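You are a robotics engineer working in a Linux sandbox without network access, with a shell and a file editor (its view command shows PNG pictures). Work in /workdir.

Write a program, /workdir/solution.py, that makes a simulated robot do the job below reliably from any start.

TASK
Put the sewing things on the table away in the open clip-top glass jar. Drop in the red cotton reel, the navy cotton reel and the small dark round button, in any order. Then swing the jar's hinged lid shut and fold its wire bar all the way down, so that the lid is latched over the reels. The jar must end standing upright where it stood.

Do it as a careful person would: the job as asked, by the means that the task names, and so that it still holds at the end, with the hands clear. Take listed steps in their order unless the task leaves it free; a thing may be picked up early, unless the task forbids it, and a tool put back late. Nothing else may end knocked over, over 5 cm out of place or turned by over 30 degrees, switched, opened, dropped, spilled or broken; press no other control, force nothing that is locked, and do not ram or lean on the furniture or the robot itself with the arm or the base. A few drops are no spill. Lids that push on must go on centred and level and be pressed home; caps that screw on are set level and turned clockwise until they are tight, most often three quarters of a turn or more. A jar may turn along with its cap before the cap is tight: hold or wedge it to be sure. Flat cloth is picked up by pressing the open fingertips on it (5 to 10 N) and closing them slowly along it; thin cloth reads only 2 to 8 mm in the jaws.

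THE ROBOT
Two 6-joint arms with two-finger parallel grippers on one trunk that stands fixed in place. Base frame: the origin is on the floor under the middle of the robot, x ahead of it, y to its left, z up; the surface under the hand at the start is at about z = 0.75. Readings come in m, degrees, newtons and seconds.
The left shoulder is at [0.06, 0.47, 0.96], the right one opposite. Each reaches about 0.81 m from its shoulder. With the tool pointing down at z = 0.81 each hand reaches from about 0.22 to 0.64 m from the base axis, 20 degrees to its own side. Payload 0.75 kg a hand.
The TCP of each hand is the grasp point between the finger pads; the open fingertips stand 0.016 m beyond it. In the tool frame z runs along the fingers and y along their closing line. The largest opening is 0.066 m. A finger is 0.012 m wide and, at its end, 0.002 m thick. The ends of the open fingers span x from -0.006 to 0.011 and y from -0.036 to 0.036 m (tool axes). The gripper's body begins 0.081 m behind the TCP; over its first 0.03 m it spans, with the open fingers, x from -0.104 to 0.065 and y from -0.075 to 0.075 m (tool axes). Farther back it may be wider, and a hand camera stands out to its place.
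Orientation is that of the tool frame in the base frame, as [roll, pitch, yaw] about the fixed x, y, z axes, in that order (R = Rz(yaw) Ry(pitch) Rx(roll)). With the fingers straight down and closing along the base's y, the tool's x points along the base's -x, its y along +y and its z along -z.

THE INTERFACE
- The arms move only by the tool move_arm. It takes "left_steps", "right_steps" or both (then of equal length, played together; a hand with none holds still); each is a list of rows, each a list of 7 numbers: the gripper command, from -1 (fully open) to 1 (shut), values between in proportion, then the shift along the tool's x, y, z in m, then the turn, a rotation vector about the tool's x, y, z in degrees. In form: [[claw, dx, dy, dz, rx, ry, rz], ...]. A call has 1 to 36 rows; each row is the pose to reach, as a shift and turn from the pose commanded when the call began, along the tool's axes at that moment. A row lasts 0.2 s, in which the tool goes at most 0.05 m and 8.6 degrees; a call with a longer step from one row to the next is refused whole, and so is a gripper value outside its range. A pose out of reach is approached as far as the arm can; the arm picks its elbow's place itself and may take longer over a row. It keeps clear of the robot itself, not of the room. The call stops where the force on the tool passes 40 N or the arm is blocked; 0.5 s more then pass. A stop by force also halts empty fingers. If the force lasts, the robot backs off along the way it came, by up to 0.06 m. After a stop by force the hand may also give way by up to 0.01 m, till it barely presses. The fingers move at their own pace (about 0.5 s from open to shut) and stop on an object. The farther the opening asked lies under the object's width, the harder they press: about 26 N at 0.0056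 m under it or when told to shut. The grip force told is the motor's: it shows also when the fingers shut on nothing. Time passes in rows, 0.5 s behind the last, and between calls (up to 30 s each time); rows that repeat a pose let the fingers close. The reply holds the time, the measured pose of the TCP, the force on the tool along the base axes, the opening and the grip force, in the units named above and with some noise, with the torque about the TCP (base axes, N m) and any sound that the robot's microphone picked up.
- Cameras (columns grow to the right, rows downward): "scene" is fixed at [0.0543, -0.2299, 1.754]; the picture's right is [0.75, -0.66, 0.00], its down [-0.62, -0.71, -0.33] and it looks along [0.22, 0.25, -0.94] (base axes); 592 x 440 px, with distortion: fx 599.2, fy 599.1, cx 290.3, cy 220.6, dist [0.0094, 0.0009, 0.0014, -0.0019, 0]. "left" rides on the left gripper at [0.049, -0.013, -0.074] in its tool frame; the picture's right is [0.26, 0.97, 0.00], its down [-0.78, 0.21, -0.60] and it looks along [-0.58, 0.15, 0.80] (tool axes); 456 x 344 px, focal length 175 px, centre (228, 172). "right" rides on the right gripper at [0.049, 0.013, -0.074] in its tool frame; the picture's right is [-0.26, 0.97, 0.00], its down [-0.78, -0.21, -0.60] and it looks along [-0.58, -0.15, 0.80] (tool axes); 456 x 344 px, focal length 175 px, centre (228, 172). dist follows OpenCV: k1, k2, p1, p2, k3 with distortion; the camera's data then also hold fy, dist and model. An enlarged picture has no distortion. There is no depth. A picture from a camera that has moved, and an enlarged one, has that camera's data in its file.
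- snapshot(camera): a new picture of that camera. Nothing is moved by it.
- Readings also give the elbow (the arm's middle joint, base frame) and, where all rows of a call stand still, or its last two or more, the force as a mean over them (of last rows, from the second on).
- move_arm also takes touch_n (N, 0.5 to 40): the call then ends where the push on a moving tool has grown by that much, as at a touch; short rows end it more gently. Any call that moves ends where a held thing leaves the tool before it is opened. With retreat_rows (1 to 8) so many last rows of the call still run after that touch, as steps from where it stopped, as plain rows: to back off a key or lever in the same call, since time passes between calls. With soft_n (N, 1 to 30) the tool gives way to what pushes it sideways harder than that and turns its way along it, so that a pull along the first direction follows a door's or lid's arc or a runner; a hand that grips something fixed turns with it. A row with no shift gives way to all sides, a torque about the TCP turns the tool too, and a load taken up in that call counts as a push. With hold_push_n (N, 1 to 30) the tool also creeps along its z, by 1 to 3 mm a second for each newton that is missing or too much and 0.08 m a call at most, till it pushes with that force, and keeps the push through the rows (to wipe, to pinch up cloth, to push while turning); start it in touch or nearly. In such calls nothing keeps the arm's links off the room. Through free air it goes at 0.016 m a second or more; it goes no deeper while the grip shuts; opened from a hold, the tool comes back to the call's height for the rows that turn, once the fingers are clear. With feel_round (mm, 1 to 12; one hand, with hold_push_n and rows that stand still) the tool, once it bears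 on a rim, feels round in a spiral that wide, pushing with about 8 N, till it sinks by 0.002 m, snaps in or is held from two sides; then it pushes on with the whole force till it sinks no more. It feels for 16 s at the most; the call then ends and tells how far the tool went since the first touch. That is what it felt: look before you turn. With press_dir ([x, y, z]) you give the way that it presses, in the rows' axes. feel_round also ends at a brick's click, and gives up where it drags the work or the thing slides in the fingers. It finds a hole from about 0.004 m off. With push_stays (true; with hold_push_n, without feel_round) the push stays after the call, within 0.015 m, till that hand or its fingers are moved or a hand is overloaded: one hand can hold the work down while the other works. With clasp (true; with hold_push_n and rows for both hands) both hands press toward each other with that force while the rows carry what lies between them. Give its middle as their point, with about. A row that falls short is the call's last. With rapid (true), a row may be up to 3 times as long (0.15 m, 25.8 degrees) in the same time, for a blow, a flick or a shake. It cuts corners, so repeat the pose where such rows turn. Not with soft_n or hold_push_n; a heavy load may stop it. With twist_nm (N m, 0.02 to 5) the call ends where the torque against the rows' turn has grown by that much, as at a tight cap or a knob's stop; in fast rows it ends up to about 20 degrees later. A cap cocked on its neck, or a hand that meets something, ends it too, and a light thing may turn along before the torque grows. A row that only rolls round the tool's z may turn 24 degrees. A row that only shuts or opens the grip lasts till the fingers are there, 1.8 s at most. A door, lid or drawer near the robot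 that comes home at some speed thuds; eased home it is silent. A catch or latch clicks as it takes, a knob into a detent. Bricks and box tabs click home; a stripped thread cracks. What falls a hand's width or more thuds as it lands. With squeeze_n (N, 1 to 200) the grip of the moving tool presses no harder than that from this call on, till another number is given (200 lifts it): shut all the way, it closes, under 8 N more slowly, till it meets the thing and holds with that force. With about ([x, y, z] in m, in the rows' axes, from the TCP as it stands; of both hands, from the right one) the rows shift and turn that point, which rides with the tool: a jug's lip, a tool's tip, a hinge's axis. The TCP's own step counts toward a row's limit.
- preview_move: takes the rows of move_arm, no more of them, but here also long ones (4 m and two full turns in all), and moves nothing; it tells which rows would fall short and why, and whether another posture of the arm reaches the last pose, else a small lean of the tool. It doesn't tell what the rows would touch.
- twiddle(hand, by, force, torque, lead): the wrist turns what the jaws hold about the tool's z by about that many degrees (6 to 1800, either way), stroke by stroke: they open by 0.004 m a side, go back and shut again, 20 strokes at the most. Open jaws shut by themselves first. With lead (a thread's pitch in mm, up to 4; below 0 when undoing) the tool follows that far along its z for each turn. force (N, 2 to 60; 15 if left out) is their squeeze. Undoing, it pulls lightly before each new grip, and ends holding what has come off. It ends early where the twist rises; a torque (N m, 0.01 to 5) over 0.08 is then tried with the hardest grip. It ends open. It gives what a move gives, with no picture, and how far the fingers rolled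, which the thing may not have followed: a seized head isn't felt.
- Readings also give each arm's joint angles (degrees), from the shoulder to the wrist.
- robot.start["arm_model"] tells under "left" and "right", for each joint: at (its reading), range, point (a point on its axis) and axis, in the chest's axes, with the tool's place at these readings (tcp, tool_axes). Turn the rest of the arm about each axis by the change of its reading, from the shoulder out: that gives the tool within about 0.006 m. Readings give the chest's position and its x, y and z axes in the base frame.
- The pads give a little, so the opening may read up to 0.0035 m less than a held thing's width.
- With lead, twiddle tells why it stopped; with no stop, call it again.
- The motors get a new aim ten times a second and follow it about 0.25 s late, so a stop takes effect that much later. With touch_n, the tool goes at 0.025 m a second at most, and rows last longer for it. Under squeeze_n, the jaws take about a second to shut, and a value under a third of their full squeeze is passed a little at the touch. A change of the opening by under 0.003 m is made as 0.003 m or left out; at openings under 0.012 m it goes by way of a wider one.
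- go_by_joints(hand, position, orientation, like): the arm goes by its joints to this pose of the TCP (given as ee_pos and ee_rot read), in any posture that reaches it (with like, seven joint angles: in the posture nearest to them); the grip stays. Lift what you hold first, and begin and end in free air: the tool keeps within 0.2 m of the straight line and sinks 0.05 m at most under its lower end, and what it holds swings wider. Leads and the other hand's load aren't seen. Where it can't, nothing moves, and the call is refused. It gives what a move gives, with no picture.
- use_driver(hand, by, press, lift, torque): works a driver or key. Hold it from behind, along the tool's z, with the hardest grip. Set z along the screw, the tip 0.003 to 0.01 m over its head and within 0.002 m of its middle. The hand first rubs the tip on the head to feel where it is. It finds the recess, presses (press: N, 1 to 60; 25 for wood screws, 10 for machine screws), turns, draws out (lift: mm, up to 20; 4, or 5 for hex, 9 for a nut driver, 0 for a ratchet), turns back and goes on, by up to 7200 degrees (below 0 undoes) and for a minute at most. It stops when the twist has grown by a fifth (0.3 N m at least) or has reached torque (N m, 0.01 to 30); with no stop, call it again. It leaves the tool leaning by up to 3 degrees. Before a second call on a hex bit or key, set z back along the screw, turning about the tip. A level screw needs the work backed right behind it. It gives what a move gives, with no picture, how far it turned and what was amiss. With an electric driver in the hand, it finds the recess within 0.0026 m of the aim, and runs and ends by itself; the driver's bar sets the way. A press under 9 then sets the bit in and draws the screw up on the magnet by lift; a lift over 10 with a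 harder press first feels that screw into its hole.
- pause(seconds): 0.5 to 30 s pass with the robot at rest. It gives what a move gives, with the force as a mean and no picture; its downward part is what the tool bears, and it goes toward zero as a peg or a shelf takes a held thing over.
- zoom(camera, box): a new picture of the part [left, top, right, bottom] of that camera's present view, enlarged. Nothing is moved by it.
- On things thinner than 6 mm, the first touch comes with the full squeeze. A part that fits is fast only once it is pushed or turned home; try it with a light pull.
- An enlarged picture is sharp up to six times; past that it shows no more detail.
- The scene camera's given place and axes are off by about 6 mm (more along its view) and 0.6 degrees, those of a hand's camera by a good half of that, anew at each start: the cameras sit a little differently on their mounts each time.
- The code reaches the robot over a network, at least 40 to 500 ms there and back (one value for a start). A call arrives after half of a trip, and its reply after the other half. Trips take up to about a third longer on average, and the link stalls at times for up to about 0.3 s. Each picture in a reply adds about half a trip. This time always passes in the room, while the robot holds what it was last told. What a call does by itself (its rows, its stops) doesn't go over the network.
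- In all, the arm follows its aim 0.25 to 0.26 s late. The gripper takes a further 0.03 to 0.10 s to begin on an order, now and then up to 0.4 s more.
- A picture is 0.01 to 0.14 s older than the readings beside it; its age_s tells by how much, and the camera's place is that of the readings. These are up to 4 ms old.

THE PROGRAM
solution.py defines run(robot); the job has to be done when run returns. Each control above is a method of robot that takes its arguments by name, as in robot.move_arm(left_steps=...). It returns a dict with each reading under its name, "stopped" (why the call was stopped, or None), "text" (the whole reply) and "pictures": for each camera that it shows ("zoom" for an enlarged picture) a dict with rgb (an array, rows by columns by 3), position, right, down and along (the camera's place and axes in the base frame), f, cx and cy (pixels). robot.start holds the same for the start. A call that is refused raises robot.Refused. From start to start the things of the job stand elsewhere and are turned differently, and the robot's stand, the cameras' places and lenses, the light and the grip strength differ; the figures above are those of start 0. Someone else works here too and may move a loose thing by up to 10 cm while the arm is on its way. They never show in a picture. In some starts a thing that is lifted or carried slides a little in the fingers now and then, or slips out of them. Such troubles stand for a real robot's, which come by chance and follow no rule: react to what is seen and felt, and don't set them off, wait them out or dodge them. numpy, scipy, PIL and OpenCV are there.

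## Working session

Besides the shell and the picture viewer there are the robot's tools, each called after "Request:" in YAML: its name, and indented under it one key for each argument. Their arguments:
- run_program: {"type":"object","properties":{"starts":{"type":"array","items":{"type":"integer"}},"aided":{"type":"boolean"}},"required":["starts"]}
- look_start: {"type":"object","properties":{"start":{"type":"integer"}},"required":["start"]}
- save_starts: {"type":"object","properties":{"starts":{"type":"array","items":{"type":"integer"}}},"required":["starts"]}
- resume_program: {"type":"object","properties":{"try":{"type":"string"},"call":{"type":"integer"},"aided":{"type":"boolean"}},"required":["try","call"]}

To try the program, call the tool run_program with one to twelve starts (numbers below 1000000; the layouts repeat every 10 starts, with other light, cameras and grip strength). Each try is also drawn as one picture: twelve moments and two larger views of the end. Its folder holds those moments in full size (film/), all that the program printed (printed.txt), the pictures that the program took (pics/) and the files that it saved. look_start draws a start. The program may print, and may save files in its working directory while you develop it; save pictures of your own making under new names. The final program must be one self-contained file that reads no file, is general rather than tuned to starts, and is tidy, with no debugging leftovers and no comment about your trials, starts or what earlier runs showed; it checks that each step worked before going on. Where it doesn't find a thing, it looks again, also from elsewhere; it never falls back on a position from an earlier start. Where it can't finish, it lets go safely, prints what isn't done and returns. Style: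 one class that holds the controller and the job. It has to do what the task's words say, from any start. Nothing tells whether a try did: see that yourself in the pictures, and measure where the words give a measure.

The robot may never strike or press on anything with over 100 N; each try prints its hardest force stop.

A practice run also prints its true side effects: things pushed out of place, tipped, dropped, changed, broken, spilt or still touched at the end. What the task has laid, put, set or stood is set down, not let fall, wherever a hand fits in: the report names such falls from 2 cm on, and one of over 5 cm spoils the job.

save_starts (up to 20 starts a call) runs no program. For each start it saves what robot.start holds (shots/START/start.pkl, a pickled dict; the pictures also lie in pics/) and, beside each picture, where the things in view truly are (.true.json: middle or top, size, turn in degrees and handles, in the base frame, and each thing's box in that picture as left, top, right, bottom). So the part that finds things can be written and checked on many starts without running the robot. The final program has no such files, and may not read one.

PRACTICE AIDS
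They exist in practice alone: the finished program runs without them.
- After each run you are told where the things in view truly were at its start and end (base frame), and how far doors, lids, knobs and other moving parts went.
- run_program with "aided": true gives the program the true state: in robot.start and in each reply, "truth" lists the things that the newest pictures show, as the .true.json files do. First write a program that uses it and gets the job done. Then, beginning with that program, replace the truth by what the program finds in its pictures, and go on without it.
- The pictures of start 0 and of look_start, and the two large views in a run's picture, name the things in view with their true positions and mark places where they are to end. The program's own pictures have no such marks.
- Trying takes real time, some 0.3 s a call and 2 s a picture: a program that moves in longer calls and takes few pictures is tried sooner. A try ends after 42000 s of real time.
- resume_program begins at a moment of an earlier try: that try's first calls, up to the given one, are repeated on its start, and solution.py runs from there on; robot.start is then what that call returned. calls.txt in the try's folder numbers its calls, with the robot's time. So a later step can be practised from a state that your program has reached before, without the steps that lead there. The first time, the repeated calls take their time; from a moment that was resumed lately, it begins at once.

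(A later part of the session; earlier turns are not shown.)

```bash
cd /workdir && wc -l src/*.py && cat dev/build.sh
```

```text
   70 src/a_head.py
   93 src/b2_things.py
   88 src/b3_hand.py
   58 src/b4_fixtures.py
  224 src/b_vision.py
   97 src/c2_solids.py
   88 src/c_arm.py
  342 src/d_job.py
  351 src/e_job.py
 1411 total
#!/bin/sh
cd /workdir; cat src/a_head.py src/b_vision.py src/b2_things.py src/b3_hand.py src/c_arm.py src/c2_solids.py src/b4_fixtures.py src/d_job.py src/e_job.py "$@" > solution.py
```

```bash
cd /workdir && cat src/a_head.py src/b_vision.py
```

```text
from collections import Counter
from functools import cache
from itertools import product
from types import SimpleNamespace

import cv2
import numpy as np
from scipy.ndimage import map_coordinates, maximum_filter
from scipy.optimize import least_squares, minimize
from scipy.spatial.transform import Rotation

X, Y, Z = np.eye(3)
TABLE = 0.75
AREA = np.array([[0.12, -0.50], [0.86, 0.50]])      # corners of the mapped part of the table

# The things. The jar's frame has x from its axis toward the wire bar, and z as the base's.
REEL_RADIUS, REEL_HEIGHT = 0.014, 0.034
BUTTON_RADIUS, BUTTON_HEIGHT = 0.012, 0.005
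JAR_RADIUS, MOUTH_RADIUS, RIM = 0.050, 0.040, TABLE + 0.140
RING_RADIUS, RING_LEVEL = 0.0463, TABLE + 0.131
LID_RADIUS, LID_THICKNESS, LID_OPEN = 0.0486, 0.016, 115.0
LID_PIVOT = np.array([-0.050, 0.0, RIM])
BAR_LENGTH, BAR_OPEN = 0.033, 110.0
BAR_PIVOT = np.array([0.0525, 0.0, TABLE + 0.130])


# ---------------------------------------------------------------- geometry

def changed(record, **fields):
    return SimpleNamespace(**{**vars(record), **fields})


def unit(v):
    return np.asarray(v, float) / np.linalg.norm(v, axis=-1, keepdims=True)


def turn(axis, degrees):
    spins = np.multiply.outer(np.radians(degrees), axis)
    return Rotation.from_rotvec(spins.reshape(-1, 3)).as_matrix().reshape(*spins.shape, 3)


def heading(v):
    return np.degrees(np.arctan2(v[1], v[0]))


def circle(n, start=0.0):
    a = np.radians(start) + np.arange(n) * 2 * np.pi / n
    return np.c_[np.cos(a), np.sin(a), np.zeros(n)]


def lattice(*axes):
    return np.stack(np.meshgrid(*axes, indexing="ij"), -1).reshape(-1, len(axes))


def from_jar(jar, points):
    """Points of the jar's frame in the base frame; a jar is (x, y, rise, heading of its bar)."""
    jar = np.asarray(jar, float)
    return np.asarray(points) @ np.swapaxes(turn(Z, jar[..., 3]), -1, -2) + (jar[:, None, :3] if jar.ndim > 1 else jar[:3])


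def on_lid(points, angle):
    """Points given from the hinge of the shut lid, with the lid opened by that angle."""
    return LID_PIVOT + np.asarray(points) @ turn(Y, -angle).T


def on_bar(points, angle):
    """Points given from the pivot of the bar, x along it, with the bar raised by that angle."""
    return BAR_PIVOT + np.asarray(points) @ turn(Y, 90 - angle).T


# ---------------------------------------------------------------- pictures

def make_view(picture):
    rgb = np.ascontiguousarray(picture["rgb"])
    axes = Rotation.from_matrix(np.c_[picture["right"], picture["down"], picture["along"]]).as_matrix()
    return SimpleNamespace(rgb=rgb, seen=np.ones(rgb.shape[:2], bool), p=np.array(picture["position"], float),
                           R=axes, f=float(picture["f"]), c=np.array([picture["cx"], picture["cy"]]) - 0.5)


def project(view, points):
    d = (np.asarray(points) - view.p) @ view.R
    return view.c + view.f * d[..., :2] / np.maximum(d[..., 2:], 1e-3)


def on_level(view, pixels, z):
    rays = (np.asarray(pixels, float) - view.c) / view.f @ view.R[:, :2].T + view.R[:, 2]
    return view.p + rays * (z - view.p[2]) / rays[..., 2:]


def read(image, pixels):
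    return map_coordinates(image, [pixels[..., 1], pixels[..., 0]], order=1)


def levelled(views, area=AREA, step=0.001, slant=3.0):
    """Pictures from one place, joined and redrawn as if the camera looked straight down."""
    xs, ys = (np.arange(lo, hi, step) for lo, hi in zip(*area))
    ground = lattice(xs, ys, [TABLE]).reshape(len(xs), len(ys), 3)
    eye = views[0].p
    rgb, seen = np.zeros(ground.shape, np.uint8), np.zeros(ground.shape[:2], bool)
    steep = np.linalg.norm(ground - eye, axis=2) < slant * (eye[2] - TABLE)
    for view in views:
        uv = project(view, ground).astype(np.float32)
        new = steep & ~seen & (cv2.remap(view.seen.astype(np.float32), uv, None, cv2.INTER_LINEAR) > 0.99)
        rgb[new] = cv2.remap(view.rgb, uv, None, cv2.INTER_LINEAR)[new]
        seen |= new
    return SimpleNamespace(rgb=rgb, seen=seen, p=eye, R=np.c_[Y, X, -Z], f=(eye[2] - TABLE) / step,
                           c=(eye[1::-1] - area[0][::-1]) / step)


def lab(rgb):
    return cv2.cvtColor(rgb, cv2.COLOR_RGB2LAB).astype(np.float32)


def edge_field(view, blur, floor=5.0):
    """At each pixel the doubled angle of the colour gradient, as a vector of length 0 to 1."""
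    smooth = cv2.GaussianBlur(lab(view.rgb), (0, 0), 0.8)
    gx, gy = cv2.Sobel(smooth, -1, 1, 0) / 8, cv2.Sobel(smooth, -1, 0, 1) / 8
    tensor = np.dstack([(gx * gx - gy * gy).sum(2), (2 * gx * gy).sum(2), (gx * gx + gy * gy).sum(2)])
    tensor *= cv2.erode(view.seen.astype(np.uint8), np.ones((7, 7)))[..., None]
    return cv2.GaussianBlur(tensor[..., :2] / (tensor[..., 2:] + floor ** 2), (0, 0), blur)


def edge_support(view, field, starts, ends):
    """How well the picture's edges follow each short stretch of a model."""
    a, b = project(view, starts), project(view, ends)
    along, middle = unit(b - a + 1e-9), (a + b) / 2
    return (read(field[..., 0], middle) * (along[..., 1] ** 2 - along[..., 0] ** 2)
            - read(field[..., 1], middle) * 2 * along[..., 0] * along[..., 1])


def round_edges(field, radius):
    """For every pixel of a levelled view, how well a circle round it follows the edges."""
    n = int(radius) + 2
    dx, dy = np.meshgrid(*[np.arange(-n, n + 1, dtype=np.float32)] * 2)
    r = np.hypot(dx, dy) + 1e-6
    band = np.clip(1 - abs(r - radius), 0, 1).astype(np.float32)
    band /= band.sum() * r * r
    return cv2.filter2D(field[..., 0], -1, band * (dx * dx - dy * dy)) + cv2.filter2D(field[..., 1], -1, band * 2 * dx * dy)


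def disc_mean(image, radius):
    disc = cv2.getStructuringElement(cv2.MORPH_ELLIPSE, (2 * int(radius) + 1,) * 2).astype(np.float32)
    return cv2.filter2D(image.astype(np.float32), -1, disc / disc.sum())


def peaks(score, spacing, count, least):
    rows, columns = np.nonzero((score == maximum_filter(score, int(spacing))) & (score > least))
    order = np.argsort(-score[rows, columns])[:count]
    return np.c_[columns, rows][order]


def climb(score, guess, steps):
    """The nearest maximum of a function, and its value."""
    guess, steps = np.asarray(guess, float), np.asarray(steps, float)
    simplex = np.r_[np.zeros((1, len(guess))), np.eye(len(guess))]
    best = minimize(lambda x: -score(guess + x * steps), simplex[0], method="Nelder-Mead",
                    options=dict(initial_simplex=simplex, xatol=0.03, fatol=1e-4))
    return guess + best.x * steps, -best.fun


def stretches(corners, pieces):
    """A line through these corners, cut up: the starts and the ends of its pieces."""
    corners = np.asarray(corners, float)
    at = np.arange((len(corners) - 1) * pieces + 1) / pieces
    points = np.stack([np.interp(at, np.arange(len(corners)), c) for c in corners.T], -1)
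    return np.array([points[:-1], points[1:]])


def closed(corners):
    return np.r_[corners, corners[:1]]


def tint(rgb, green, blue, spread):
    """How near each pixel's shares of green and blue, against red, are to these: 0 to 1."""
    f = rgb.astype(np.float32) + 1
    return np.exp(-0.5 * (((f[..., 1] / f[..., 0] - green) / spread[0]) ** 2 + ((f[..., 2] / f[..., 0] - blue) / spread[1]) ** 2))


def roughness(rgb, size):
    values = lab(rgb)
    mean = cv2.blur(values, (size, size))
    return np.sqrt(np.maximum(cv2.blur(values * values, (size, size)) - mean * mean, 0).sum(2))


# ---------------------------------------------------------------- finding the jar

def bar_outline(angle):
    return stretches(on_bar([[0, -0.011, 0], [BAR_LENGTH, -0.009, 0], [BAR_LENGTH, 0.009, 0], [0, 0.011, 0]], angle), 10)


def lid_top_outline(angle):
    """The top of the lid, and the wire across it."""
    return np.concatenate([stretches(on_lid(closed(RING_RADIUS * circle(20)) + [JAR_RADIUS, 0, 0.009], angle), 3),
                           stretches(on_lid([[0, 0, LID_THICKNESS], [2 * JAR_RADIUS, 0, LID_THICKNESS]], angle), 40)], 1)


def lid_outline(angle):
    """The lid's seal and, once it leans over the jar, its top."""
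    seal = stretches(on_lid(closed(LID_RADIUS * circle(20)) + [JAR_RADIUS, 0, 0.001], angle), 3)
    return np.concatenate([seal, lid_top_outline(angle)], 1) if angle < 80 else seal


def jar_outline(lid, bar):
    """The edges that show from above: the lid's, a raised bar's, and the neck ring where the lid leaves it bare."""
    parts = [lid_outline(lid)]
    if bar:
        parts.append(bar_outline(bar))
    if lid > 25:
        parts.append(stretches(closed(RING_RADIUS * circle(14, 90)) + RING_LEVEL * Z, 5))
    return np.concatenate(parts, 1)


def jar_support(view, field, jars, outline):
    return edge_support(view, field, from_jar(jars, outline[0]), from_jar(jars, outline[1])).mean(-1)


def find_jar(top, lid, bar):
    """Search a levelled view for the jar, by its round top first: its likeliest place, or None."""
    field = edge_field(top, 1.0)
    level = RING_LEVEL if lid > 60 else RIM + 0.012
    rings = round_edges(field, 0.99 * RING_RADIUS * top.f / (top.p[2] - level))
    seal = tint(top.rgb, 0.40, 0.15, (0.10, 0.12)) * (roughness(top.rgb, 7) < 7) * (lid > 60)
    outline = jar_outline(lid, bar)
    face = on_lid(np.vstack([r * circle(12) for r in (0.012, 0.024, 0.036)]) + JAR_RADIUS * X, lid)

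    def score(jars):
        return jar_support(top, field, jars, outline) + 0.3 * read(seal, project(top, from_jar(jars, face))).mean(-1)

    found = []
    for pixel in peaks(rings, 9, 12, 0.03):
        x, y, _ = on_level(top, pixel, level)
        jars = lattice([x], [y], [0.0], np.arange(0, 360, 2))
        found.append(climb(score, jars[score(jars).argmax()], [0.001, 0.001, 0.005, 1.5]))
    return max(found, key=lambda f: f[1], default=[None])[0]


def fit_jar(view, fields, guess, outline, rise):
    """The jar's place near a guess that agrees best with a close view, and the agreement; rise is its likely error in height."""
    near = guess + lattice(*[np.arange(-0.012, 0.0121, 0.002)] * 2, [0.0], np.arange(-9, 10, 3))
    jar = near[jar_support(view, fields[0], near, outline).argmax()] * [1, 1, rise > 0, 1]
    for field, step in zip(fields, (0.0015, 0.0006)):
        jar, support = climb(lambda j: jar_support(view, field, j, outline) - 0.002 * (j[2] / (rise + 1e-9)) ** 2,
                             jar, [step, step, step * (rise > 0), 1.0])
    return jar, support


def fit_jar_state(view, guess, lid, bar, rise):
    """The jar's place and the angles of its lid and bar, which were last known as given; None if it isn't there.

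    The bar is taken to be either raised or down.
    """
    scale = view.f / np.linalg.norm(from_jar(guess, RIM * Z) - view.p)
    fields = [edge_field(view, max(0.7, blur * scale), 8.0) for blur in (0.0015, 0.0006)]

    def best_lid(jar):
        return max(np.linspace(0, LID_OPEN, 47), key=lambda angle: (
            jar_support(view, fields[1], jar, lid_outline(angle)) + 0.05 * (abs(angle - lid) < 3)))

    @cache
    def fit(angle):
        return fit_jar(view, fields, guess, jar_outline(angle, bar), rise)

    angles = {lid, 0.0, LID_OPEN}
    angles |= {best_lid(jar) for jar in [guess] + [fit(angle)[0] for angle in angles]}
    opened = max(angles, key=lambda angle: fit(angle)[1] + 0.03 * (angle == lid))
    jar, support = fit(opened)
    if support < 0.3:
        return None
    raised = max(jar_support(view, fields[1], jar, bar_outline(angle)) for angle in np.linspace(55, BAR_OPEN, 12))
    return jar, opened * (opened > 8), BAR_OPEN * (raised > (0.2 if bar else 0.35))


def shows_jar(view, jar, lid, bar):
    """Does a hand's view show the jar, or its lid from behind, where it is thought to be?"""
    near = jar + lattice(*[np.arange(-0.004, 0.0041, 0.002)] * 2, [0.0], [0.0])
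    field = edge_field(view, 1.5, 8.0)
    for outline, least in ((jar_outline(lid, bar), 0.17), (lid_top_outline(lid), 0.22)):
        starts, ends = (from_jar(near, points) for points in outline)
        bare = read(view.seen.astype(np.float32), project(view, starts)) > 0.9
        if ((edge_support(view, field, starts, ends) * bare).sum(1) > least * np.maximum(bare.sum(1), 30)).any():
            return True
    return False


def floor_changed(jar, before, after):
    """Do two scene views show something new on the jar's floor?"""
    floor = from_jar(jar, (TABLE + 0.015) * Z)
    a, b = (cv2.GaussianBlur(close_up(view, floor, 0.06).rgb.astype(np.float32) + 10, (0, 0), 1.5) for view in (before, after))
    ratio = np.log(b / a)
    change = abs(ratio - np.median(ratio, (0, 1))).max(2)
    rows, columns = np.indices(change.shape) - 60
    return ((change > 0.2) & (np.hypot(rows, columns) < 45)).sum() > 60
```

```bash
cd /workdir && cat src/b2_things.py src/b3_hand.py src/c_arm.py
```

```text
# ---------------------------------------------------------------- finding the sewing things

def wooden(rgb):
    """The bare ends of a reel."""
    pale = np.clip((rgb[..., 0] - 200.0) / 55, 0, 1)
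    return tint(rgb, 0.78 + 0.06 * pale, 0.50 + 0.08 * pale, (0.10, 0.11)) * np.clip((rgb[..., 0] - 50.0) / 40, 0, 1)


def dark_brown(rgb):
    return tint(rgb, 0.74, 0.52, (0.16, 0.20)) * np.clip((170.0 - rgb[..., 0]) / 40, 0, 1)


def red_or_navy(rgb):
    shades = np.maximum(tint(rgb, 0.40, 0.34, (0.12, 0.10)), tint(rgb, 1.12, 1.38, (0.16, 0.25)))
    return shades * np.clip((190.0 - rgb[..., 0] - rgb[..., 1] / 2) / 30 + 1, 0, 1)


# Radius, height, colour of the top, and whether that is paler (1) or darker (-1) than the cloth.
KINDS = {"reel": (REEL_RADIUS, REEL_HEIGHT, wooden, 1), "button": (BUTTON_RADIUS, BUTTON_HEIGHT, dark_brown, -1)}


def make_thing(kind, place, score, axis=Z):
    """A reel or the button, with the place of its middle."""
    radius, height = KINDS[kind][:2]
    return SimpleNamespace(kind=kind, place=np.array(place), score=float(score), axis=axis, radius=radius, height=height)


def find_discs(top, kind):
    """Things of this kind that stand in a levelled view, by the size, colour and brightness of their round tops."""
    radius, height, colour, paler = KINDS[kind]
    r = 0.97 * radius * top.f / (top.p[2] - TABLE - height)
    rim = round_edges(edge_field(top, 0.08 * r), r)
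    bright = top.rgb.max(2)
    around = (9 * disc_mean(bright, 1.8 * r) - 4 * disc_mean(bright, 1.2 * r)) / 5
    contrast = np.clip(0.5 + paler * (disc_mean(bright, 0.75 * r) / np.maximum(around, 1) - 0.83) / 0.25, 0, 1)
    score = np.maximum(rim, 0) * disc_mean(colour(top.rgb) * top.seen, 0.75 * r) * contrast
    return [make_thing(kind, on_level(top, at, TABLE + height) - height / 2 * Z, score[at[1], at[0]])
            for at in peaks(score, 2 * r, 8, 0.1)]


def find_lying_reels(top):
    """Reels on their sides in a levelled view, by the thread between their wooden ends."""
    level = TABLE + REEL_RADIUS
    scale = top.f / (top.p[2] - level)
    field, thread, wood = edge_field(top, 0.001 * scale), red_or_navy(top.rgb) * top.seen, wooden(top.rgb) * top.seen

    def score(reels):
        middle = reels[..., None, :] * [1, 1, 0] + level * Z
        axis = turn(Z, reels[..., None, 2]) @ X
        side = unit(np.cross(axis, top.p - middle))

        def surface(radius, along, around):
            along, around = lattice(along, np.radians(around)).T[..., None]
            return middle + along * axis + radius * (np.sin(around) * side + np.cos(around) * np.cross(side, axis))

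        def share(image, points):
            return read(image, project(top, points)).mean(-1)

        arcs = np.arange(-75, 60, 25)
        ends = [share(wood, surface(REEL_RADIUS, [along], [-50, -25, 0, 25, 50])) for along in (-0.015, 0.015)]
        edges = edge_support(top, field, *(surface(REEL_RADIUS, [-0.017, -0.013, 0.013, 0.017], arcs + step) for step in (0, 25)))
        waist = share(thread, surface(0.0123, [-0.008, 0, 0.008], [-50, -25, 0, 25, 50]))
        return 1.5 * waist * np.sqrt(ends[0] * ends[1] * np.maximum(edges.mean(-1), 0))

    found = []
    likely = disc_mean(thread, 0.009 * scale) * np.sqrt(np.maximum(disc_mean(wood, 0.022 * scale), 0))
    for pixel in peaks(likely, 0.02 * scale, 20, 0.1):
        x, y, _ = on_level(top, pixel, level)
        reels = [x, y, 0] + lattice(*[np.arange(-0.009, 0.0091, 0.0015)] * 2, np.arange(0, 180, 10))
        (x, y, yaw), best = climb(score, reels[score(reels).argmax()], [0.001, 0.001, 4])
        found.append(make_thing("reel", [x, y, level], best, turn(Z, yaw) @ X))
    return found


def find_things(top, least=0.3):
    """The reels and buttons in a levelled view, the likeliest first."""
    found = find_discs(top, "reel") + find_lying_reels(top) + find_discs(top, "button")
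    return sorted((thing for thing in found if thing.score > least), key=lambda thing: -thing.score)


def spot(view, thing):
    """The thing as a close view shows it near its place, or None."""
    return next((seen for seen in find_things(close_up(view, thing.place, 0.06), 0.2)
                 if seen.kind == thing.kind and np.linalg.norm(seen.place - thing.place) < 0.035), None)


def close_up(view, place, half):
    """A levelled view of what lies within so far of a place, at a millimetre a pixel there."""
    middle = on_level(view, project(view, place), TABLE)[:2]
    size = (view.p[2] - TABLE) / (view.p[2] - place[2])
    return levelled([view], np.array([middle - half * size, middle + half * size]), 0.001 * size)


# ---------------------------------------------------------------- finding the hand

def without_fingers(shot, gap):
    """Leave out of a view in the tool's frame what the fingers cover."""
    points = finger_points(gap)
    seen = np.ones(shot.seen.shape, np.uint8)
    for side in (1, -1):
        finger = points[(side * points[:, 1] >= 0) & (points[:, 2] > -0.06)]
        cv2.fillConvexPoly(seen, cv2.convexHull(np.round(project(shot, finger)).astype(np.int32)), 0)
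    return changed(shot, seen=cv2.erode(seen, np.ones((7, 7))) > 0)


def cloth_matches(cloth, view, scale, half, reach):
    """Patches of the cloth's pattern found in both: their places on the table, and in the view."""
    top = levelled([view], slant=2.6)
    usable = cv2.erode((top.seen & cloth.seen)[::scale, ::scale].astype(np.uint8), np.ones((2 * half + 1,) * 2), borderValue=0)
    mine, known = (cv2.resize(lab(v.rgb) * np.float32([0.5, 1, 1]), None, fx=1 / scale, fy=1 / scale,
                              interpolation=cv2.INTER_AREA) for v in (top, cloth))
    stride = max(half // 2 + 1, int(np.sqrt(usable.sum() / 450)))
    pairs = []
    for i, j in stride * np.argwhere(usable[::stride, ::stride]):
        patch = mine[i - half:i + half + 1, j - half:j + half + 1]
        if patch.std((0, 1)).sum() < 5:
            continue
        i0, j0 = max(0, i - half - reach), max(0, j - half - reach)
        fit = cv2.matchTemplate(known[i0:i + half + reach + 1, j0:j + half + reach + 1], patch, cv2.TM_CCOEFF_NORMED)
        m, n = np.unravel_index(fit.argmax(), fit.shape)
        if fit[m, n] < 0.7 or not (0 < m < fit.shape[0] - 1 and 0 < n < fit.shape[1] - 1):
            continue
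        w = fit[m - 1:m + 2, n - 1:n + 2]
        slope = np.array([w[1, 2] - w[1, 0], w[2, 1] - w[0, 1]]) / 2
        cross = (w[2, 2] + w[0, 0] - w[0, 2] - w[2, 0]) / 4
        bend = np.array([[w[1, 2] + w[1, 0] - 2 * w[1, 1], cross], [cross, w[2, 1] + w[0, 1] - 2 * w[1, 1]]])
        sharp, flat = np.linalg.eigvalsh(bend)
        if flat < 0.12 * sharp:
            pairs.append([np.array([j0 + half + n, i0 + half + m]) - np.clip(np.linalg.solve(bend, slope), -1, 1), (j, i)])
    pixels = np.reshape(pairs, (-1, 2, 2)) * scale + (scale - 1) / 2
    return on_level(cloth, pixels[:, 0], TABLE), project(view, on_level(top, pixels[:, 1], TABLE))


def locate(cloth, camera, known, doubt):
    """Weigh what a hand's picture shows of the cloth against the known errors of its arm and their covariance.

    camera gives the view at any errors. Returns both anew, or as they were if the picture shows too little.
    """
    trust = np.linalg.cholesky(np.linalg.inv(doubt)).T
    height = camera(known).p[2] - TABLE
    half = int(np.clip(40 * height, 6, 11))
    errors = known
    for scale, size, reach, blur in ((3, half, int(8 + 50 * height), 0.004), (2, half, 7, 0.0015), (1, half + 6, 4, 0.0005)):
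        view = camera(errors)
        places, pixels = cloth_matches(cloth, view, scale, size, reach)
        spread = np.hypot(0.3, blur * view.f / np.linalg.norm(places - view.p, axis=1, keepdims=True))

        def miss(errors):
            return (project(camera(errors), places) - pixels) / spread

        def costs(errors, slack):
            misses = miss(errors).ravel() / slack
            return np.r_[0.5 * np.sign(misses) * np.sqrt(np.log1p(misses ** 2)), trust @ (errors - known)]

        for slack in (4, 1):
            fit = least_squares(costs, errors, x_scale=ERROR_DRIFT, ftol=1e-4, args=(slack,))
            errors = fit.x
    agree = np.linalg.norm(miss(errors), axis=1) < 2
    if agree.sum() < max(15, len(agree) / 2):
        return known, doubt
    return errors, np.linalg.inv(fit.jac.T @ fit.jac)


def mount_error(views):
    """How far the hand camera sits from its given place, from the open fingers' outline.

    The views' cameras are given in the tool's frame. Returns the shift and how well the outline fits.
    """
    bright = np.max([np.clip((2.0 * v.rgb.max(2) - v.rgb.min(2) - 40) / 130, 0, 1) for v in views], 0)
    finger = np.array([[0.0128, 0.0565, -0.02], [0.0078, 0.033, 0.016], [-0.0022, 0.033, 0.016], [-0.0152, 0.0366, -0.02]])
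    starts, ends = np.concatenate([stretches(finger, 12), stretches((finger * [1, -1, 1])[::-1], 12)], 1)
    outward = unit(project(views[0], ends) - project(views[0], starts))[:, ::-1] * [-1, 1]

    def contrast(shift, width):
        pixels = project(views[0], (starts + ends) / 2 - shift[..., None, :])
        return (read(bright, pixels + width * outward) - read(bright, pixels - width * outward)).mean(-1)

    shifts = lattice(*[np.arange(-0.012, 0.0121, 0.0015)] * 3)
    return climb(lambda shift: contrast(shift, 1.5), shifts[contrast(shifts, 3).argmax()], [0.001] * 3)


# ---------------------------------------------------------------- the arms

HANDS = ("left", "right")
SIDE = {"left": 1, "right": -1}
OTHER = {"left": "right", "right": "left"}
UPPER_ARM, ELBOW_CRANK, FOREARM, WRIST_TO_TCP = 0.3058, 11.22, 0.300, 0.200
JOINT_LOW = np.array([-170, -95, 10, -165, 15, -168])
JOINT_HIGH = np.array([170, 66, 165, 165, 121, 168])
TIP = np.array([0.0028, 0.0, 0.016])                # between the fingertips, in the tool's frame
EYE = np.array([0.049, 0.0, -0.074])                # about where the hand camera is
WIDEST = 0.066

# In degrees: how far each joint trails its command by friction, and how far by its load.
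FRICTION = np.array([0.15, 1.08, 0.38, 0.18, 0.20, 0.18])
SAG = np.array([0.0, -0.75, 0.1, 0.0, -0.58, 0.0])
# The likely errors of the joint readings (degrees) and of an arm's place (metres): at first, and their change between looks.
ERROR_AT_FIRST = np.array([1.5, 1.0, 1.0, 3.5, 3.0, 3.0, 0.007, 0.007, 0.004])
ERROR_DRIFT = np.array([0.08, 0.15, 0.15, 0.4, 0.4, 0.4, 0.0008, 0.0008, 0.0008])


def shoulder(hand):
    return np.array([0.06, 0.47 * SIDE[hand], 0.96])


def pointing(yaw, lean=0.0, toward=0.0):
    """The tool's axes: fingers down with the camera looking along yaw, then leaning toward a heading."""
    yaw, lean, toward = np.broadcast_arrays(yaw, lean, np.radians(toward))
    axis = np.stack([np.sin(toward), -np.cos(toward), 0 * toward], -1)
    return Rotation.from_rotvec(axis * np.radians(lean)[..., None]).as_matrix() @ turn(Z, yaw) @ np.diag([-1.0, 1, -1])


def rest_pose(hand):
    return np.array([0.30, 0.45 * SIDE[hand], 1.10]), pointing(-45 * SIDE[hand])


def overview_poses(hand):
    """High above everything, with free views of the table from near to far."""
    yaw = -30 * SIDE[hand]
    return [(np.array([x, 0.20 * SIDE[hand], 1.13]), pointing(yaw, lean, yaw)) for x, lean in ((0.44, 0), (0.47, 14), (0.50, 28))]


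def posture(hand, p, R):
    """For poses of the TCP: joint angles, elbows, wrists, and the reach in metres left to spare."""
    wrist = p - WRIST_TO_TCP * R[..., 2]
    d = wrist - shoulder(hand)
    span = np.linalg.norm(d, axis=-1)
    swing, rise = np.arctan2(d[..., 1], d[..., 0]), np.arcsin(d[..., 2] / span)
    upper = rise + np.arccos(np.clip((UPPER_ARM ** 2 + span ** 2 - FOREARM ** 2) / (2 * UPPER_ARM * span), -1, 1))
    fore = rise - np.arccos(np.clip((FOREARM ** 2 + span ** 2 - UPPER_ARM ** 2) / (2 * FOREARM * span), -1, 1))
    frame = turn(Z, np.degrees(swing)) @ turn(Y, -np.degrees(fore))
    m = np.swapaxes(frame, -1, -2) @ R @ turn(Y, -90)
    joints = np.degrees(np.stack([swing, np.pi / 2 - upper, upper - fore, np.arctan2(m[..., 1, 0], -m[..., 2, 0]),
                                  np.arccos(np.clip(m[..., 0, 0], -1, 1)), np.arctan2(m[..., 0, 1], m[..., 0, 2])], -1))
    return joints + [0, -ELBOW_CRANK, ELBOW_CRANK, 0, 0, 0], wrist - FOREARM * frame[..., 0], wrist, UPPER_ARM + FOREARM - span


def tool_pose(hand, joints):
    """The poses of the TCP at these joint angles."""
    swing, lift, elbow, roll, bend, spin = np.moveaxis(joints, -1, 0)
    frame = turn(Z, swing) @ turn(Y, lift + elbow - 90)
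    R = frame @ turn(X, roll) @ turn(Y, bend) @ turn(X, spin) @ turn(Y, 90)
    upper = (turn(Z, swing) @ turn(Y, lift + ELBOW_CRANK))[..., 2]
    return shoulder(hand) + UPPER_ARM * upper + FOREARM * frame[..., 0] + WRIST_TO_TCP * R[..., 2], R


def between(a, b, share):
    """The pose at that share of the way from a to b."""
    spin = Rotation.from_matrix(a[1].T @ b[1]).as_rotvec()
    return a[0] + share * (b[0] - a[0]), a[1] @ Rotation.from_rotvec(share * spin).as_matrix()


def angle_between(R, Q):
    return np.degrees(Rotation.from_matrix(np.swapaxes(R, -1, -2) @ Q).magnitude())


def spaced(way, step, degrees):
    """Poses along a way, without its first, at most a step and so many degrees apart."""
    poses = []
    for a, b in zip(way, way[1:]):
        n = max(1, int(np.ceil(max(np.linalg.norm(b[0] - a[0]) / step, angle_between(a[1], b[1]) / degrees))))
        poses += [between(a, b, k / n) for k in range(1, n + 1)]
    return poses


def claw_for(gap):
    return float(np.clip(1 - 2 * gap / WIDEST, -1, 1))
```

```bash
cd /workdir && cat src/c2_solids.py src/b4_fixtures.py
```

```text
# ---------------------------------------------------------------- solids

def box(low, high, origin=np.zeros(3), axes=np.eye(3)):
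    low, high = np.array(low, float), np.array(high, float)
    return SimpleNamespace(centre=origin + axes @ (low + high) / 2, axes=axes, half=(high - low) / 2, wall=None)


def cylinder(foot, top, radius, bore=0.0):
    foot, top = np.array(foot, float), np.array(top, float)
    axes = Rotation.align_vectors([top - foot], [Z])[0].as_matrix()
    wall = (radius + bore) / 2 if bore else 0.0
    return SimpleNamespace(centre=(foot + top) / 2, axes=axes, half=np.array([radius - wall, np.linalg.norm(top - foot) / 2]), wall=wall)


def distance(solids, points):
    """From each point to the nearest of the solids; below zero inside one."""
    flat = np.asarray(points, np.float32).reshape(-1, 3)
    nearest = np.full(len(flat), 1.0, np.float32)
    for solid in solids:
        q = solid.axes.T.astype(np.float32) @ (flat - solid.centre.astype(np.float32)).T
        if solid.wall is not None:
            q = np.array([np.hypot(q[0], q[1]) - np.float32(solid.wall), q[2]])
        out = abs(q) - solid.half[:, None].astype(np.float32)
        nearest = np.minimum(nearest, np.sqrt((np.maximum(out, 0) ** 2).sum(0)) + np.minimum(out.max(0), 0))
    return nearest.reshape(np.shape(points)[:-1])


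def sight_room(solids, eye, places):
    """How far from the solids the line of sight to each place passes."""
    lines = places[..., None, :] + unit(eye - places)[..., None, :] * np.arange(0, 0.24, 0.012)[:, None]
    return distance(solids, lines).min(-1)


PLINTH = box([-0.4, -0.8, 0.0], [0.182, 0.8, 0.838])
TABLE_TOP = box([-1, -2, 0.0], [2, 2, TABLE])

# The gripper behind its fingers, in the tool's frame: rail, motor, camera housing with its bracket, hand camera, wrist.
GRIPPER_BODY = [([-0.024, -0.076, -0.110], [0.028, 0.076, -0.077]), ([-0.040, -0.030, -0.145], [0.022, 0.030, -0.086]),
                ([-0.112, -0.023, -0.140], [-0.058, 0.023, -0.094]), ([-0.060, -0.015, -0.138], [-0.040, 0.015, -0.112]),
                ([0.028, -0.024, -0.094], [0.066, 0.024, -0.070]), ([-0.040, -0.036, -0.220], [0.024, 0.036, -0.145])]
# Sections of a finger, from its tip back: z, least and most x, least and most y beyond half the opening.
FINGER = np.array([[0.016, -0.0022, 0.0078, 0.0, 0.002], [-0.020, -0.016, 0.017, 0.003, 0.017], [-0.040, -0.023, 0.024, 0.005, 0.026],
                   [-0.055, -0.026, 0.031, 0.006, 0.028], [-0.076, -0.020, 0.022, 0.006, 0.028]])


def body_points():
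    points = []
    for low, high in GRIPPER_BODY:
        grid = lattice(*(np.linspace(a, b, 2 + int((b - a) / 0.022)) for a, b in zip(low, high)))
        points.append(grid[(np.isclose(grid, low) | np.isclose(grid, high)).any(1)])
    return np.vstack(points)


def finger_points(gap):
    points = []
    for z in np.arange(0.016, -0.07, -0.006):
        x0, x1, y0, y1 = (np.interp(-z, -FINGER[:, 0], column) for column in FINGER.T[1:])
        ys = gap / 2 + np.array([y0, y1])
        points.append(lattice([x0, (x0 + x1) / 2, x1], np.r_[ys, -ys], [z]))
    return np.vstack(points)


BODY_POINTS = body_points()


def placed(points, p, R):
    """Points of the tool's frame in the base frame, for each of the poses."""
    return p[..., None, :] + points @ np.swapaxes(R, -1, -2)


def thing_solid(thing):
    return cylinder(thing.place - thing.axis * thing.height / 2, thing.place + thing.axis * thing.height / 2, thing.radius)


def grasp_place(thing, R):
    """Where the TCP is when the fingertips reach a little past a thing's middle, or down to the table."""
    tip = thing.place + 0.007 * R[..., 2]
    lowest = tip[..., 2] - 0.005 * abs(R[..., 2, 0])
    return tip - R @ TIP + np.multiply.outer(np.maximum(TABLE - lowest, 0), Z)


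def opening_for(thing):
    return 2 * thing.radius + 0.02


def jar_solids(jar, lid, bar):
    """The jar with its lid and bar at these angles; None leaves that part out."""
    solids = [cylinder(*from_jar(jar, [TABLE * Z, RIM * Z]), JAR_RADIUS, MOUTH_RADIUS)]
    if lid is not None:
        solids.append(cylinder(*from_jar(jar, on_lid([[JAR_RADIUS, 0, 0], [JAR_RADIUS, 0, LID_THICKNESS]], lid)), JAR_RADIUS))
        solids.append(cylinder(*from_jar(jar, on_lid([[0, 0, 0.008], [0.104, 0, 0.008]], lid)), 0.008))
    if bar is not None:
        solids.append(box([0, -0.012, -0.002], [BAR_LENGTH + 0.002, 0.012, 0.002],
                          from_jar(jar, BAR_PIVOT), turn(Z, jar[3]) @ turn(Y, 90 - bar)))
    return solids


# ---------------------------------------------------------------- finding what else stands on the table

def at_level(views, z):
    """The views levelled so that what lies at that height falls on the same pixels in all."""
    tops = [close_up(view, np.array([0.55, 0.0, z]), 0.43) for view in views]
    return [changed(top, rgb=top.rgb[:850, :850], seen=top.seen[:850, :850]) for top in tops]


def best_round(tops, radius, z, colour):
    """The middle of the circle of that radius, height and colour on which the views agree best, or None."""
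    score = sum(np.maximum(round_edges(edge_field(top, 2.5), 1000 * radius), 0) * disc_mean(colour(top.rgb) * top.seen, 900 * radius)
                for top in tops)
    return next((on_level(tops[0], pixel, z) for pixel in peaks(score, 9, 1, 0.4)), None)


def find_mill(views):
    """The coffee mill's solids, by the brass bowl on its square box. Its drawer's knob is opposite the crank."""
    tops = at_level(views, TABLE + 0.153)
    bowl = best_round(tops, 0.054, TABLE + 0.153, lambda rgb: tint(rgb, 0.77, 0.29, (0.09, 0.09)) * (roughness(rgb, 5) > 2))
    if bowl is None:
        return []
    foot = bowl * [1, 1, 0]
    square = stretches(closed(0.070 * np.sqrt(2) * circle(4, 45)) + (TABLE + 0.096) * Z, 20)
    turns = lattice(*foot[:, None], np.arange(0, 90, 1.5))
    yaw = turns[sum(jar_support(top, edge_field(top, 2.0), turns, square) for top in tops).argmax(), 3]
    spokes = circle(72)
    arm = foot + (TABLE + 0.175) * Z + spokes[:, None] * np.linspace(0.01, 0.06, 15)[:, None]
    steel = (read(tint(top.rgb, 0.98, 0.92, (0.08, 0.12)), project(top, arm)).mean(1) ** 2 for top in tops)
    crank = spokes[sum(steel).argmax()]
    drawer = min(circle(4, yaw), key=crank.dot)
    return [box([-0.076, -0.076, TABLE], [0.076, 0.076, TABLE + 0.098], foot, turn(Z, yaw)),
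            cylinder(foot + TABLE * Z, foot + (TABLE + 0.155) * Z, 0.056),
            cylinder(*(foot + (TABLE + 0.175) * Z + np.outer([0, 0.075], crank)), 0.016),
            cylinder(*(foot + 0.075 * crank + np.outer([TABLE + 0.17, TABLE + 0.218], Z)), 0.018),
            cylinder(*(foot + (TABLE + 0.042) * Z + np.outer([0.07, 0.102], drawer)), 0.016)]


def find_dish(views):
    """The wooden dish of walnuts, as a solid."""
    rim = best_round(at_level(views, TABLE + 0.036), 0.074, TABLE + 0.036, lambda rgb: tint(rgb, 0.69, 0.41, (0.07, 0.07)))
    return [] if rim is None else [cylinder([rim[0], rim[1], TABLE], rim + 0.003 * Z, 0.077)]


def find_green_things(views):
    """The sponge and its like, as low boxes."""
    tops = at_level(views, TABLE + 0.032)
    votes = sum(top.seen * np.where(top.rgb[..., 1] > 1.15 * top.rgb[..., 0] + 3, 3, -2) for top in tops)
    green = cv2.morphologyEx((votes > 0).astype(np.uint8), cv2.MORPH_OPEN, np.ones((9, 9)))
    solids = []
    for contour in cv2.findContours(green, cv2.RETR_EXTERNAL, cv2.CHAIN_APPROX_SIMPLE)[0]:
        corners = on_level(tops[0], cv2.boxPoints(cv2.minAreaRect(contour)), TABLE + 0.032)
        length, width = np.linalg.norm(corners[[1, 3]] - corners[0], axis=1) / 2 + 0.004
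        if min(length, width) > 0.015:
            axes = turn(Z, heading(corners[1] - corners[0]))
            solids.append(box([-length, -width, -0.032], [length, width, 0.002], corners.mean(0), axes))
    return solids
```

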